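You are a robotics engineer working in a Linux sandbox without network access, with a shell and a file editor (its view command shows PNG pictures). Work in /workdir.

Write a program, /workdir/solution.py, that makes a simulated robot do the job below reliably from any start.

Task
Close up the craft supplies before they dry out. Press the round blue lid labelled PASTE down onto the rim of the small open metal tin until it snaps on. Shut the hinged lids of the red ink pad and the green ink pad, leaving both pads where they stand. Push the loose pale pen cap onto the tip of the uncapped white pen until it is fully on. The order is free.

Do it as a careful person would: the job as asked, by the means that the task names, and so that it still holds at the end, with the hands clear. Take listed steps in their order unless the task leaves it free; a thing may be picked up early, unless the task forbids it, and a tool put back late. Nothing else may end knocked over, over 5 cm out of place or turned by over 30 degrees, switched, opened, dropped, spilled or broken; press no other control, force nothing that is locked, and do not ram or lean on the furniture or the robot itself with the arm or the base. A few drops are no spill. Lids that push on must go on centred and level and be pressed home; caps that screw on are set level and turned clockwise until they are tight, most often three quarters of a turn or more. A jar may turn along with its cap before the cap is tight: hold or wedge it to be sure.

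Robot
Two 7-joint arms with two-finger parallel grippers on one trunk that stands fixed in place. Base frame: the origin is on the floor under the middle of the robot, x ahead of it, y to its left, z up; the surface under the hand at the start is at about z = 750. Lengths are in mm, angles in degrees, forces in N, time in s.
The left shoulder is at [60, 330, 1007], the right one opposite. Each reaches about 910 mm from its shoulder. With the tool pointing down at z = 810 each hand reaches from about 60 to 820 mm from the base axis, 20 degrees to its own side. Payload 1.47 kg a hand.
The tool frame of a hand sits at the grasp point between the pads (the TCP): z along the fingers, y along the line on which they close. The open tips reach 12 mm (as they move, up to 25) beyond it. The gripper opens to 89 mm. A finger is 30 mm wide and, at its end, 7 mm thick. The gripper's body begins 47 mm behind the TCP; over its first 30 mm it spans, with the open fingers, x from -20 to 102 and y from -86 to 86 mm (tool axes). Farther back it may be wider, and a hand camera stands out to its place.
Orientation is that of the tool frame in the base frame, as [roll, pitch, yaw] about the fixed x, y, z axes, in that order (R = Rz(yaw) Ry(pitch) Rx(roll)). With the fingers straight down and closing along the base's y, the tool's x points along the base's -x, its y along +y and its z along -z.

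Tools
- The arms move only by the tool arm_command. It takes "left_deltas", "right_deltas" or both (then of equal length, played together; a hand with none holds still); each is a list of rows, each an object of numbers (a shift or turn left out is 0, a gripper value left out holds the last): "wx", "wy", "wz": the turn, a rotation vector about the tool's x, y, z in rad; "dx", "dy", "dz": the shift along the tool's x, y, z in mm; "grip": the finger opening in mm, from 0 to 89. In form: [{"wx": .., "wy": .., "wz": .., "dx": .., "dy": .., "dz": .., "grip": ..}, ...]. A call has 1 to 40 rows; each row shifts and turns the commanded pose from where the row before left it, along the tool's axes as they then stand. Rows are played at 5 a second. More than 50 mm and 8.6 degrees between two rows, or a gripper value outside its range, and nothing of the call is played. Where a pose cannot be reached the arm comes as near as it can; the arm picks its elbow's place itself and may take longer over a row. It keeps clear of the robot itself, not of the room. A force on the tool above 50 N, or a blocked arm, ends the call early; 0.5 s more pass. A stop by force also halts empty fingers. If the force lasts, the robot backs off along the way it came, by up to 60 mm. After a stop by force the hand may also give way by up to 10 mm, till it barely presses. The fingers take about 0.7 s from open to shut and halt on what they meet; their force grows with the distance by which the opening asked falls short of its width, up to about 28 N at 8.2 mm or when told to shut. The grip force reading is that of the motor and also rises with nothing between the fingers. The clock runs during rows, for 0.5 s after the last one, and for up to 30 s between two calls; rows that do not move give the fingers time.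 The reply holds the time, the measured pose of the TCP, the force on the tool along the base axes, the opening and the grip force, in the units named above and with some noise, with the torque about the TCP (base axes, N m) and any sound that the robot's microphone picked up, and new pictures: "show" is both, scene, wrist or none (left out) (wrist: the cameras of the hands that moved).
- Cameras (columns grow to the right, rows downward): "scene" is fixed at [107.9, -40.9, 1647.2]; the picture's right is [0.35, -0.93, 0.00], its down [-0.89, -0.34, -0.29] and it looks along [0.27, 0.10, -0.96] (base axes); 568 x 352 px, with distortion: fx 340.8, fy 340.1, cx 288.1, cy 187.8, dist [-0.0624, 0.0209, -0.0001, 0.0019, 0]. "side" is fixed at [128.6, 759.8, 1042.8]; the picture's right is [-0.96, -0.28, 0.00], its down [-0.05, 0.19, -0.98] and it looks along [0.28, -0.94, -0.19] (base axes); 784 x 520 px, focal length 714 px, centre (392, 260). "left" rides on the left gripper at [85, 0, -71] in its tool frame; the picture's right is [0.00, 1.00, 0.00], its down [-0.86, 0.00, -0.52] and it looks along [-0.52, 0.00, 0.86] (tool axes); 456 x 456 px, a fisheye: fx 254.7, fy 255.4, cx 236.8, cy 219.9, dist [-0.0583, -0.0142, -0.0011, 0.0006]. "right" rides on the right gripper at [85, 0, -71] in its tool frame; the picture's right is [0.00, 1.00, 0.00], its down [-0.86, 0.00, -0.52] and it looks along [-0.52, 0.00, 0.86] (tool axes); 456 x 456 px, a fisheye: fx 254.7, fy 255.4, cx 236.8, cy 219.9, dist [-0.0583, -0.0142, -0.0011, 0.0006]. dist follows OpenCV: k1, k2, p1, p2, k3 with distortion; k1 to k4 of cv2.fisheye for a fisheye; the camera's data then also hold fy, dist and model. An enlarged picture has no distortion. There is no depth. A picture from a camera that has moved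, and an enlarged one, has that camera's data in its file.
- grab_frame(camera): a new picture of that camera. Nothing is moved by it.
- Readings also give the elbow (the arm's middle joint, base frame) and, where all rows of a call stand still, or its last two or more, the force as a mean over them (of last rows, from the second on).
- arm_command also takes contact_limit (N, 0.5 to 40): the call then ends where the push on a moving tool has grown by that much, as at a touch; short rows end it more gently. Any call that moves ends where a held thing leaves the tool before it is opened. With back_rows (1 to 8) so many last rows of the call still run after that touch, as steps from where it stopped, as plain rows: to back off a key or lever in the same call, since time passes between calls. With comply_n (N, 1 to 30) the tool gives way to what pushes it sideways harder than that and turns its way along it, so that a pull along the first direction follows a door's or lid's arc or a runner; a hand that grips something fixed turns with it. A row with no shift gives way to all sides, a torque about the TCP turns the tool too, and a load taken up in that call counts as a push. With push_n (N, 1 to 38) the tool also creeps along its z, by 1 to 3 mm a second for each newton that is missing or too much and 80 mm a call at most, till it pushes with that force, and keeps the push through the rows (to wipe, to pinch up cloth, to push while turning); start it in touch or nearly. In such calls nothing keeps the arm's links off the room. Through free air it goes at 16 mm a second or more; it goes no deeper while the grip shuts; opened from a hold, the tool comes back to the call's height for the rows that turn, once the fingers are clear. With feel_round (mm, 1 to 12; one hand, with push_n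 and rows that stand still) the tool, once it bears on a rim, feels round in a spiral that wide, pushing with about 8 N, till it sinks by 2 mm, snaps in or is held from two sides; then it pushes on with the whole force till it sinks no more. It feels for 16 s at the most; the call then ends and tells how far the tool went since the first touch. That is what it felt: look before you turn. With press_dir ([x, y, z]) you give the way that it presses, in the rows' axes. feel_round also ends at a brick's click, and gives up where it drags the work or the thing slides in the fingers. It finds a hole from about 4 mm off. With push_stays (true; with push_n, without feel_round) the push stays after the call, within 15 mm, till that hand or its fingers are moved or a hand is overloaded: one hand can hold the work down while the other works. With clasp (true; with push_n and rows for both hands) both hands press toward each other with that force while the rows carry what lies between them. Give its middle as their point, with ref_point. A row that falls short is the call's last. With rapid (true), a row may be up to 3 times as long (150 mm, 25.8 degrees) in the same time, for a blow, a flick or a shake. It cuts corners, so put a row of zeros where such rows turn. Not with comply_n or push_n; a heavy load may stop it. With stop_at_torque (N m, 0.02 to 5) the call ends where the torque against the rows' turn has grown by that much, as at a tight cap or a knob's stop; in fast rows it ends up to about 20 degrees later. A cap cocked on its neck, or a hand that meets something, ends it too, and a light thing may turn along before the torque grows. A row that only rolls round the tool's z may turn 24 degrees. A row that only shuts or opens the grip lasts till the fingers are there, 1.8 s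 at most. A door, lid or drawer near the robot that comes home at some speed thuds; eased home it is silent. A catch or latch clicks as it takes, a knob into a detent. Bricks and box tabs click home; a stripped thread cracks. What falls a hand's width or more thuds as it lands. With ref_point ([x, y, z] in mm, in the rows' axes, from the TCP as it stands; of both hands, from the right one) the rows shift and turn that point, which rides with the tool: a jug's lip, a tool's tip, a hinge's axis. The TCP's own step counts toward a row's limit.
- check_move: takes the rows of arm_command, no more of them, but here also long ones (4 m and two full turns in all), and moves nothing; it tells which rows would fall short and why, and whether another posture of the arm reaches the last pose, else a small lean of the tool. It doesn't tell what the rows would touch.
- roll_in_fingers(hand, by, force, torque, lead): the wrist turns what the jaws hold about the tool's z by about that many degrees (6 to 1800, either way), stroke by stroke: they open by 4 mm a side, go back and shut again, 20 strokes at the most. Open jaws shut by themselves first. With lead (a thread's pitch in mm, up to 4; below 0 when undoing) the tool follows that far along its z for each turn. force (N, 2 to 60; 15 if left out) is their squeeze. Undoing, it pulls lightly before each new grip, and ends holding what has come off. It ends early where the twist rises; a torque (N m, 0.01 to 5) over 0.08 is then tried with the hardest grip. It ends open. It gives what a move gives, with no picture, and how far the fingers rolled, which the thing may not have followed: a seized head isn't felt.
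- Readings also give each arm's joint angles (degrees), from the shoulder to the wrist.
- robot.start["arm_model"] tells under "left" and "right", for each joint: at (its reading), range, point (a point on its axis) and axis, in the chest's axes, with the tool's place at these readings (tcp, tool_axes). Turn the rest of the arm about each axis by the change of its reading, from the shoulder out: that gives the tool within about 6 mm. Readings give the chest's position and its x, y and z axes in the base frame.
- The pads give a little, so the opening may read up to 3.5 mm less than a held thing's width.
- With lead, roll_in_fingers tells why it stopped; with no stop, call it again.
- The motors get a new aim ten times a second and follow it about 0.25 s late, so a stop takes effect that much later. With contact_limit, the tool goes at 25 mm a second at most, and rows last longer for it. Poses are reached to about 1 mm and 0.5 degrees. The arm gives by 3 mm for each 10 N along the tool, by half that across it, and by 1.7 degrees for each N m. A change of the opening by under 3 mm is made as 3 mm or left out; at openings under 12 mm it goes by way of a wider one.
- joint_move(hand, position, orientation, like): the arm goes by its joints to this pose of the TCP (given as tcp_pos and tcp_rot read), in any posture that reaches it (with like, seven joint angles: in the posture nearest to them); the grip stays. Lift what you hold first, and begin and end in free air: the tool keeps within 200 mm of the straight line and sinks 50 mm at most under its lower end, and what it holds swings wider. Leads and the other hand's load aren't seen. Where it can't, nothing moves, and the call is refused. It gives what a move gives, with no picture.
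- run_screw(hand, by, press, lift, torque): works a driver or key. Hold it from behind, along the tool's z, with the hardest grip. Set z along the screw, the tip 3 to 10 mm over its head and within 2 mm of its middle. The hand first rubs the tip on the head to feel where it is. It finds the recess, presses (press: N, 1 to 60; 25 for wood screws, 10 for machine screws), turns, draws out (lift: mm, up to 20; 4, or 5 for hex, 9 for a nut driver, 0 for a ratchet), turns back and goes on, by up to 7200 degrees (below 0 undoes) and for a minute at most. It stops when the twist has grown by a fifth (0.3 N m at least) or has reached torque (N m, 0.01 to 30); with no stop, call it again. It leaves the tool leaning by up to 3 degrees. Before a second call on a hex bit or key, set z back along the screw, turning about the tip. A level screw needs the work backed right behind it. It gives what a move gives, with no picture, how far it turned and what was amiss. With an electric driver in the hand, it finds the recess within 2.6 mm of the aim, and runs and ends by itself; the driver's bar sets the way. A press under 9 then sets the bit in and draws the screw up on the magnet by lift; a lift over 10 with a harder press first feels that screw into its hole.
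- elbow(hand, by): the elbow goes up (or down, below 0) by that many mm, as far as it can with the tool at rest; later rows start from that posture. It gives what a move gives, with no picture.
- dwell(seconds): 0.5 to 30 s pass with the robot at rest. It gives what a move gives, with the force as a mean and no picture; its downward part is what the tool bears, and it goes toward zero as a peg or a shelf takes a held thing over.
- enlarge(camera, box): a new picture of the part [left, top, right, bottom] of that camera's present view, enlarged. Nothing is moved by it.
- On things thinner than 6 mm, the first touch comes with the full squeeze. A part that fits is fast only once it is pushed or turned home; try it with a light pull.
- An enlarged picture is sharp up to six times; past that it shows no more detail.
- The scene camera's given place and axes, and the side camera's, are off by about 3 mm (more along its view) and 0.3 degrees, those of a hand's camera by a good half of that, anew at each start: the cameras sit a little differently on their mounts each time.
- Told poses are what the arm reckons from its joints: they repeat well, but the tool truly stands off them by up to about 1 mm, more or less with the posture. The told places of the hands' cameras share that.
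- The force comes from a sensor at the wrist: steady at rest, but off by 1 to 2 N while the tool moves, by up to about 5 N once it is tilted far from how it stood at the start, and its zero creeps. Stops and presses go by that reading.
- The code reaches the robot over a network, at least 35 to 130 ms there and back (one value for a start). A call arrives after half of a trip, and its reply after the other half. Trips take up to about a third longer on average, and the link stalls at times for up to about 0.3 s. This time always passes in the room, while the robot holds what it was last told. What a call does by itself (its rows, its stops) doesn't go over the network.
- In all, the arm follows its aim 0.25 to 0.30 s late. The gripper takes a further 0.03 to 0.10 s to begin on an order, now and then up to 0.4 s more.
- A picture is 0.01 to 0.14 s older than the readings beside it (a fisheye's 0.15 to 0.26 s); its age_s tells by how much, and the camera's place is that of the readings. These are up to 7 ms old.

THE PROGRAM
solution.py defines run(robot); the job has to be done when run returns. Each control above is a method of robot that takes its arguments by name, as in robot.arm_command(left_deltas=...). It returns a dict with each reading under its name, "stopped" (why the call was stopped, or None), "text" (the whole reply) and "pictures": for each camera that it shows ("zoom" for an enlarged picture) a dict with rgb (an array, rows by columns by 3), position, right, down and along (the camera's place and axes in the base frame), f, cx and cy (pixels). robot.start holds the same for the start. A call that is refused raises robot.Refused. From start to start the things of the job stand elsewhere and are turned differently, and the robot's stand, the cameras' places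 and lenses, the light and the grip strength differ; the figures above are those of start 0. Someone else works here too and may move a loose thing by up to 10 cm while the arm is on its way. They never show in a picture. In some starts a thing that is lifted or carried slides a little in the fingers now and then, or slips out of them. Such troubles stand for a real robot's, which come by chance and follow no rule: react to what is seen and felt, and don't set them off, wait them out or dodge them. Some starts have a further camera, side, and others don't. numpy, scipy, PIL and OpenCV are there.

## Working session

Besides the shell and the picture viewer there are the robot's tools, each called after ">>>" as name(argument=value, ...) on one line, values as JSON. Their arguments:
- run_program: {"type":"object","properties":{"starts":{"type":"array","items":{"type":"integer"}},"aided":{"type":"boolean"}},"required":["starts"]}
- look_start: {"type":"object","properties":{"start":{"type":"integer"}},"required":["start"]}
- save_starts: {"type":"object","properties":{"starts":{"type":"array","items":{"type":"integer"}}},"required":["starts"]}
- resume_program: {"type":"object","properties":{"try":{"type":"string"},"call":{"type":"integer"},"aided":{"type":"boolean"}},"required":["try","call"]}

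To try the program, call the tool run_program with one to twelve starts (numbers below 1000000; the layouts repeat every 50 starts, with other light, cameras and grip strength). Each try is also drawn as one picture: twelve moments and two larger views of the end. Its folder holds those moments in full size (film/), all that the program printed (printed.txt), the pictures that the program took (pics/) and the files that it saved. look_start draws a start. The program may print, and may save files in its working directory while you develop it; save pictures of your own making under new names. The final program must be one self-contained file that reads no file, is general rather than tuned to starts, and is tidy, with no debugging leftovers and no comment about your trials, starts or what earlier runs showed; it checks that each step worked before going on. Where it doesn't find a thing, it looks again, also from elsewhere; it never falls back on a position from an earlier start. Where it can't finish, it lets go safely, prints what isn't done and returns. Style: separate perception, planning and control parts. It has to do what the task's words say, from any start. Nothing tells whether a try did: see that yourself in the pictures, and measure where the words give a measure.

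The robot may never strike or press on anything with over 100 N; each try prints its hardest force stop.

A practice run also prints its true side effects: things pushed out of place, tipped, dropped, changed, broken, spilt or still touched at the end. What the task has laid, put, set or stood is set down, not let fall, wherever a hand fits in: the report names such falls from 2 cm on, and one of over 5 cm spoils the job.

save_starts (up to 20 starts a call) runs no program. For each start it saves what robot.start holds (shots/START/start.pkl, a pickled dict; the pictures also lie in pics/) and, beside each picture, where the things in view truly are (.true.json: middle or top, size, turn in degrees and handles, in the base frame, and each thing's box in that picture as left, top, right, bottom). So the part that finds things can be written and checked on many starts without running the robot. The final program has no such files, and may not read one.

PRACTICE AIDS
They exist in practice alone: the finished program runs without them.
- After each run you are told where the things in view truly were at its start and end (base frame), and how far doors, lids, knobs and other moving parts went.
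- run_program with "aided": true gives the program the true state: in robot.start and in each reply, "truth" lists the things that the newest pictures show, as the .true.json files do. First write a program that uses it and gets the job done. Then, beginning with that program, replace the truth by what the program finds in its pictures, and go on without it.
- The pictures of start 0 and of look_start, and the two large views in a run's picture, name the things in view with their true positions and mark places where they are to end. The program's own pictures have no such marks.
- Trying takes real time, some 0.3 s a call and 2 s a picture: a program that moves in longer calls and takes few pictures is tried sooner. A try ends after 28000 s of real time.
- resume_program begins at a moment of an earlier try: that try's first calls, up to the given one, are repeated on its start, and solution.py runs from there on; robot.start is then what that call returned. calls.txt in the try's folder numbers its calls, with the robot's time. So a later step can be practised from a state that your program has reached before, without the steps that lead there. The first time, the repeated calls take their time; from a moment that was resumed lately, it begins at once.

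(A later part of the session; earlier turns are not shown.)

```bash
cd /workdir && cat src/e_job.py
```

```text
class Job:
    """The four things to close, each tried until it is seen and heard to be closed."""

    ATTEMPTS = 7
    GRIP = {                            # opening to come down with, width, tips' height
        "lid": (OPEN, 2 * LID_RADIUS + 1, 1.6), "pen": (22.0, 8.8, 1.2), "cap": (22.0, 10.5, 1.2)}

    def __init__(self, robot):
        self.rig = Rig(robot)
        self.hands = {name: Hand(self.rig, name) for name in SIDE}
        self.eyes = Eyes(self.hands)
        self.tin_found = False
        self.slant = 9.0                # how far the pen has to point sideways for both arms to fit

    def run(self):
        steps = {"shutting the green ink pad": lambda: self.shut_pad("green pad"),
                 "shutting the red ink pad": lambda: self.shut_pad("red pad"),
                 "closing the paste tin": self.close_tin,
                 "capping the pen": self.cap_pen}
        self.attempt("looking over the table", lambda: self.eyes.survey(list(SEEN_AT)))
        undone = [title for title, step in steps.items() if not self.attempt(title, step)]
        for hand in self.hands.values():
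            self.attempt("clearing the hands", hand.park)
        print("Not done: " + ", ".join(undone) if undone else "Everything is closed.")

    def attempt(self, title, step):
        self.rig.sounds.clear()
        for _ in range(self.ATTEMPTS):
            try:
                step()
                return True
            except Setback as setback:
                print(f"While {title}: {setback}.")
                self.let_go()
        return False

    def let_go(self):
        """Set down whatever is held and lift both hands clear."""
        for hand in sorted(self.hands.values(), key=lambda hand: hand.holding is not None):
            for action in (self.set_aside, self.release, Hand.lift_clear):
                try:
                    action(hand)
                except Setback as setback:
                    print(f"While letting go: {setback}.")

    # Picking up and setting down

    def grasp(self, hand, name, point, yaw):
        """Grip a thing that lies on the table, the finger tips just clear of it."""
        opening, width, height = self.GRIP[name]
        floor = TABLE + tip_reach(opening)
        hand.travel(at_height(point, floor + 38), yaw)
        hand.grip(opening)
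        touch = hand.touch_down(floor)
        if touch is None or touch > floor + 4:
            raise Setback(f"the fingers didn't come down beside the {name}")
        hand.move(at_height(point, touch + tip_reach(width) - tip_reach(opening) + height), axes=tool_down(yaw))
        self.close_on(hand, name)

    def close_on(self, hand, name):
        hand.grip(0)
        hand.holding = name
        self.check_hold(hand)

    def holds(self, hand):
        return hand.holding is not None and abs(hand.opening - self.GRIP[hand.holding][1]) < 3

    def check_hold(self, hand):
        name = hand.holding
        if not self.holds(hand):
            hand.holding = None
            self.eyes.places[name] = Place(at_height(hand.position, TABLE + SEEN_AT[name]), hand.yaw)
            raise Setback(f"the {name} isn't in the fingers")

    def carry(self, hand, point, yaw, height=0.0):
        """Carry the held thing over a point, no higher than what lies on the way calls for."""
        name = hand.holding
        sweep = {"lid": 60, "pen": PEN_HALF + 8, "cap": CAP_HOLD + 8}[name]
        top = self.eyes.layout(name).highest(hand.position, point, sweep)
        z = TABLE + max(top + 7, height) + tip_reach(hand.opening) + 1.5
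        try:
            hand.rise(z, step=10)
            hand.turn_to(yaw, step=12)
            hand.move(at_height(point, hand.aim[2]), axes=tool_down(yaw), step=20)
        finally:
            self.check_hold(hand)

    def set_down(self, hand, place):
        """Carry the held thing to a bare place, lay it there and let go."""
        name = hand.holding
        self.carry(hand, place.centre, place.yaw)
        hand.touch_down(TABLE + tip_reach(hand.opening) + 1.5)
        self.release(hand)
        self.eyes.note(name, replace(place, centre=at_height(place.centre, TABLE + SEEN_AT[name])))

    def set_aside(self, hand, hands=()):
        if self.holds(hand) and (hand.clearance > 12 or hands):
            here = Place(hand.position, hand.yaw)
            place = free_place(self.eyes.layout(hand.holding), hand.holding, here, [hand.name, *hands])
            self.set_down(hand, place or here)

    def release(self, hand):
        if hand.holding:
            if self.holds(hand) and hand.clearance > 12:
                hand.touch_down(hand.position[2] - 30)
            hand.grip(min(OPEN, hand.opening + 12))
            hand.holding = None
        hand.rise(TABLE + 70, step=15)

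    # The ink pads

    def shut_pad(self, name):
        pad = self.eyes.locate(name)
        hand = self.eyes.take(easiest_hand(pad.centre))
        yaw = min((pad.yaw, pad.yaw + 180), key=lambda yaw: strain(hand.name, pad.centre, yaw))
        front = pad.along(-16 if pad.opening > 20 else 0)
        path = pad_sweep(pad) if pad.opening > 20 else [at_height(front, TABLE + 75)]
        hand.travel(at_height(path[0], TABLE + 115), yaw)
        hand.grip(30)
        hand.move(*path, step=8, contact_limit=25)
        hand.move(at_height(front, hand.aim[2] + 8), step=10)
        shut = TABLE + PAD_HINGE_HEIGHT + PAD_LID_THICKNESS + tip_reach(30)
        free = hand.force
        if hand.touch_down(shut) is None:
            raise Setback(f"the {name} wasn't under the fingers")
        load = hand.press(free)
        pad = self.eyes.locate(name)
        if pad.opening > 20 or not (self.rig.heard_latch() or load > 38):
            raise Setback(f"the {name} hasn't latched")

    # The paste tin

    def close_tin(self):
        places = self.eyes.places
        if not self.tin_found:
            self.eyes.locate("tin")
            self.tin_found = True
        lid = self.locate_lid()
        if not self.lid_sits(lid):
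            self.put_lid_on(lid)
            lid = self.locate_lid()
            if not self.lid_sits(lid):
                raise Setback("the lid doesn't sit on the tin")
        hand = self.eyes.take(easiest_hand(lid.centre))
        hand.travel(lid.centre + 50 * UP, lid_grip_yaw(self.eyes.layout("lid", "tin"), hand.name, lid.centre, CLOSE_LOOK["lid"]))
        hand.grip(0)
        free = hand.force
        touch = hand.touch_down(lid.centre[2] + tip_reach(0))
        if touch is None:
            raise Setback("the tin wasn't under the fingers")
        load = hand.press(free)
        lid = self.eyes.locate("lid", self.lid_viewpoint)
        places["tin"] = replace(places["tin"], centre=at_height(lid.centre, TABLE + TIN_HEIGHT))
        if not (self.lid_sits(lid) and (self.rig.heard_latch() or load > 38)):
            raise Setback("the lid hasn't snapped on")

    def lid_sits(self, lid):
        return lid_is_seated(lid, self.eyes.places["tin"], 6 if self.rig.heard_latch() else 3)

    def lid_viewpoint(self, lid):
        hand = easiest_hand(lid.centre, self.eyes.places["tin"].centre) or easiest_hand(lid.centre) or "right"
        on_tin = gap(lid.centre, self.eyes.places["tin"].centre) < 20
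        layout = self.eyes.layout("lid", "tin" if on_tin else "lid")
        return [hand], [lid_grip_yaw(layout, hand, lid.centre, CLOSE_LOOK["lid"])]

    def locate_lid(self):
        return self.eyes.locate("lid", self.lid_viewpoint)

    def put_lid_on(self, lid):
        tin = self.eyes.places["tin"]
        (name,), (yaw,) = self.lid_viewpoint(lid)
        hand = self.eyes.take(name)
        if lid.centre[2] < TABLE + LID_HEIGHT + 4 and tilt(lid.normal) < 6:
            self.grasp(hand, "lid", lid.centre, yaw)
        else:
            self.grasp_propped_lid(hand, lid, yaw)
        if not np.isfinite(strain(hand.name, at_height(tin.centre, TABLE + 45))):
            self.set_aside(hand, [other(hand.name)])
            raise Setback("the lid had to be passed to the other hand")

        clear = TIN_HEIGHT + 8
        look = (clear + tip_reach(hand.opening) - CAMERA_MOUNT[2] - TIN_HEIGHT, 2)
        yaw = lid_grip_yaw(self.eyes.layout("lid", "tin"), hand.name, tin.centre, look)
        self.carry(hand, look_position(tin.centre, yaw, look), yaw, clear)
        tin = measure(hand.view(tin.centre, 42, 45), "tin", tin.centre)
        if tin is None:
            self.tin_found = False
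            raise Setback("the tin isn't where it was")
        self.eyes.note("tin", tin)
        self.carry(hand, tin.centre, yaw, clear)
        self.centre_lid(hand, tin)
        hand.touch_down(hand.position[2] - 12)
        self.check_hold(hand)
        hand.shift(-1.0 * UP)
        hand.grip(min(OPEN, hand.opening + 12))
        hand.holding = None
        self.eyes.note("lid", Place(tin.centre + 4.5 * UP))

    def grasp_propped_lid(self, hand, lid, yaw):
        """Grip a lid that lies on something else, across the axis about which it leans."""
        if tilt(lid.normal) > 4:
            slope = bearing(lid.normal)
            yaw = min((slope, slope + 180), key=lambda yaw: strain(hand.name, lid.centre, yaw))
        z = max(lid.centre[2] - LID_HEIGHT, TABLE) + tip_reach(2 * LID_RADIUS) + 1.5
        hand.travel(at_height(lid.centre, z + 35), yaw)
        hand.grip(OPEN)
        hand.move(at_height(lid.centre, z), step=3, contact_limit=5)
        self.close_on(hand, "lid")

    def centre_lid(self, hand, tin):
        """Bring the lid, as it is seen to sit in the fingers, level and centred just over the rim."""
        goal = tin.centre + (LID_HEIGHT + 5) * UP
        for _ in range(3):
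            held = hand.position + (tip_reach(hand.opening) + 1.6 - LID_HEIGHT) * hand.axes[:, 2]
            lid = measure_lid(hand.view(held, 48, 48), Place(held))
            self.check_hold(hand)
            if lid is None or tilt(lid.normal) > 15:
                raise Setback("the lid has slid in the fingers")
            if gap(lid.centre, goal) < 1 and tilt(lid.normal) < 2.5 and lid.centre[2] < goal[2] + 2:
                return
            level = turn(*np.cross(lid.normal, UP) * np.degrees(1) * (tilt(lid.normal) >= 2.5))
            hand.move(goal + level @ (hand.aim - lid.centre), axes=level @ hand.aim_axes, step=4)

    # The pen

    def locate_pen(self):
        return self.eyes.locate("pen", lambda pen: ([capping_hand(pen)], [pen.yaw + 180]))

    def cap_pen(self):
        pen = self.locate_pen()
        if pen.overlap >= CAP_HOME - 3 and self.rig.heard_latch():
            return
        if not suits_capping(self.eyes.layout("pen", "cap"), pen, 3, self.slant):
            pen = self.make_room(pen)
        worker = self.eyes.take(capping_hand(pen))
        helper = self.hands[other(worker.name)]
        if pen.overlap:
            self.grasp(worker, "cap", pen.along(PEN_HALF - pen.overlap + CAP_HOLD), pen.yaw + 180)
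        else:
            self.bring_cap(worker, pen)
        self.back_pen(helper, pen)
        self.eyes.capped_yaw = pen.yaw
        load = self.push_cap_on(worker, helper, pen)
        self.release(helper)
        self.release(worker)
        pen = self.locate_pen()
        if pen.overlap < CAP_HOME - 4 or not (self.rig.heard_latch() or load > 35):
            raise Setback("the cap isn't fully on")

    def make_room(self, pen):
        """Lay the pen where both hands can get at it."""
        layout = self.eyes.layout("pen", "cap" if pen.overlap else "pen")
        site = pen_site(layout, pen, self.slant + 8)
        if site is None:
            raise Setback("there is no room to cap the pen")
        hand = self.eyes.take(easiest_hand(pen.centre, site.centre))
        flip = min((0, 180), key=lambda flip: sum(
            strain(hand.name, at_height(place.centre, TABLE + 45), place.yaw + flip) for place in (pen, site)))
        self.grasp(hand, "pen", pen.centre, pen.yaw + flip)
        self.set_down(hand, replace(site, yaw=site.yaw + flip))
        self.eyes.note("pen", site)
        pen = self.locate_pen()
        if not suits_capping(self.eyes.layout("pen", "cap"), pen, 3, self.slant):
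            raise Setback("the pen didn't stay where it was laid")
        return pen

    def bring_cap(self, worker, pen):
        """Fetch the cap and hold it on the table, its mouth before the pen's tip."""
        def viewpoint(cap):
            return [easiest_hand(cap.centre) if strain(worker.name, cap.centre) > 40 else worker.name], [cap.yaw]

        cap = self.eyes.locate("cap", viewpoint)
        hand = self.eyes.take(viewpoint(cap)[0][0])
        self.grasp(hand, "cap", cap.along(CAP_HALF - CAP_HOLD), cap.yaw)
        if hand is not worker:
            self.set_aside(hand, [worker.name])
            raise Setback("the cap had to be passed to the other hand")
        self.carry(worker, pen.along(PEN_HALF + 6 + CAP_HOLD), pen.yaw + 180)
        worker.pivot(CAP_LIP, cap_axes(pen, CAP_DIP))
        floor = TABLE - (worker.aim_axes @ CAP_LIP)[2]
        touch = worker.touch_down(floor)
        self.check_hold(worker)
        self.eyes.note("cap", Place(pen.along(PEN_HALF + 6 + CAP_HALF), pen.yaw + 180))
        if touch is None or abs(touch - floor) > 4:
            raise Setback("the cap has slid in the fingers")
        worker.move(at_height(worker.aim, touch + 0.7))

    def back_pen(self, helper, pen):
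        """Check that the pen hasn't been moved, and set the shut fingers behind it."""
        helper.travel(at_height(pen.along(-BACKSTOP - 25), TABLE + 150), pen.yaw)
        helper.grip(OPEN)
        if not pen.overlap:
            seen = measure(helper.view(pen.centre, 80, 30), "pen", pen.centre)
            if seen is None or gap(seen.centre, pen.centre) > 5 or abs(wrap(seen.yaw - pen.yaw)) > 3:
                raise Setback("the pen isn't where it was")
        helper.grip(0)
        floor = TABLE + tip_reach(0)
        helper.move(at_height(pen.along(-BACKSTOP - 8), floor + 38))
        touch = helper.touch_down(floor)
        if touch is None or touch > floor + 4:
            raise Setback("the fingers didn't come down behind the pen")
        helper.move(at_height(helper.aim, touch + 1), at_height(pen.along(-BACKSTOP), touch + 1), step=4)

    def push_cap_on(self, worker, helper, pen):
        """Slide the cap on against the backing hand; returns the push at the end."""
        capper = Capper(worker, helper, pen)
        self.rig.sounds.clear()
        try:
            if pen.overlap < CAP_NECK + 3:
                capper.thread()
            return capper.push_home()
        finally:
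            self.slant += 12 * capper.crowded
            capper.relax()


def run(robot):
    Job(robot).run()
```

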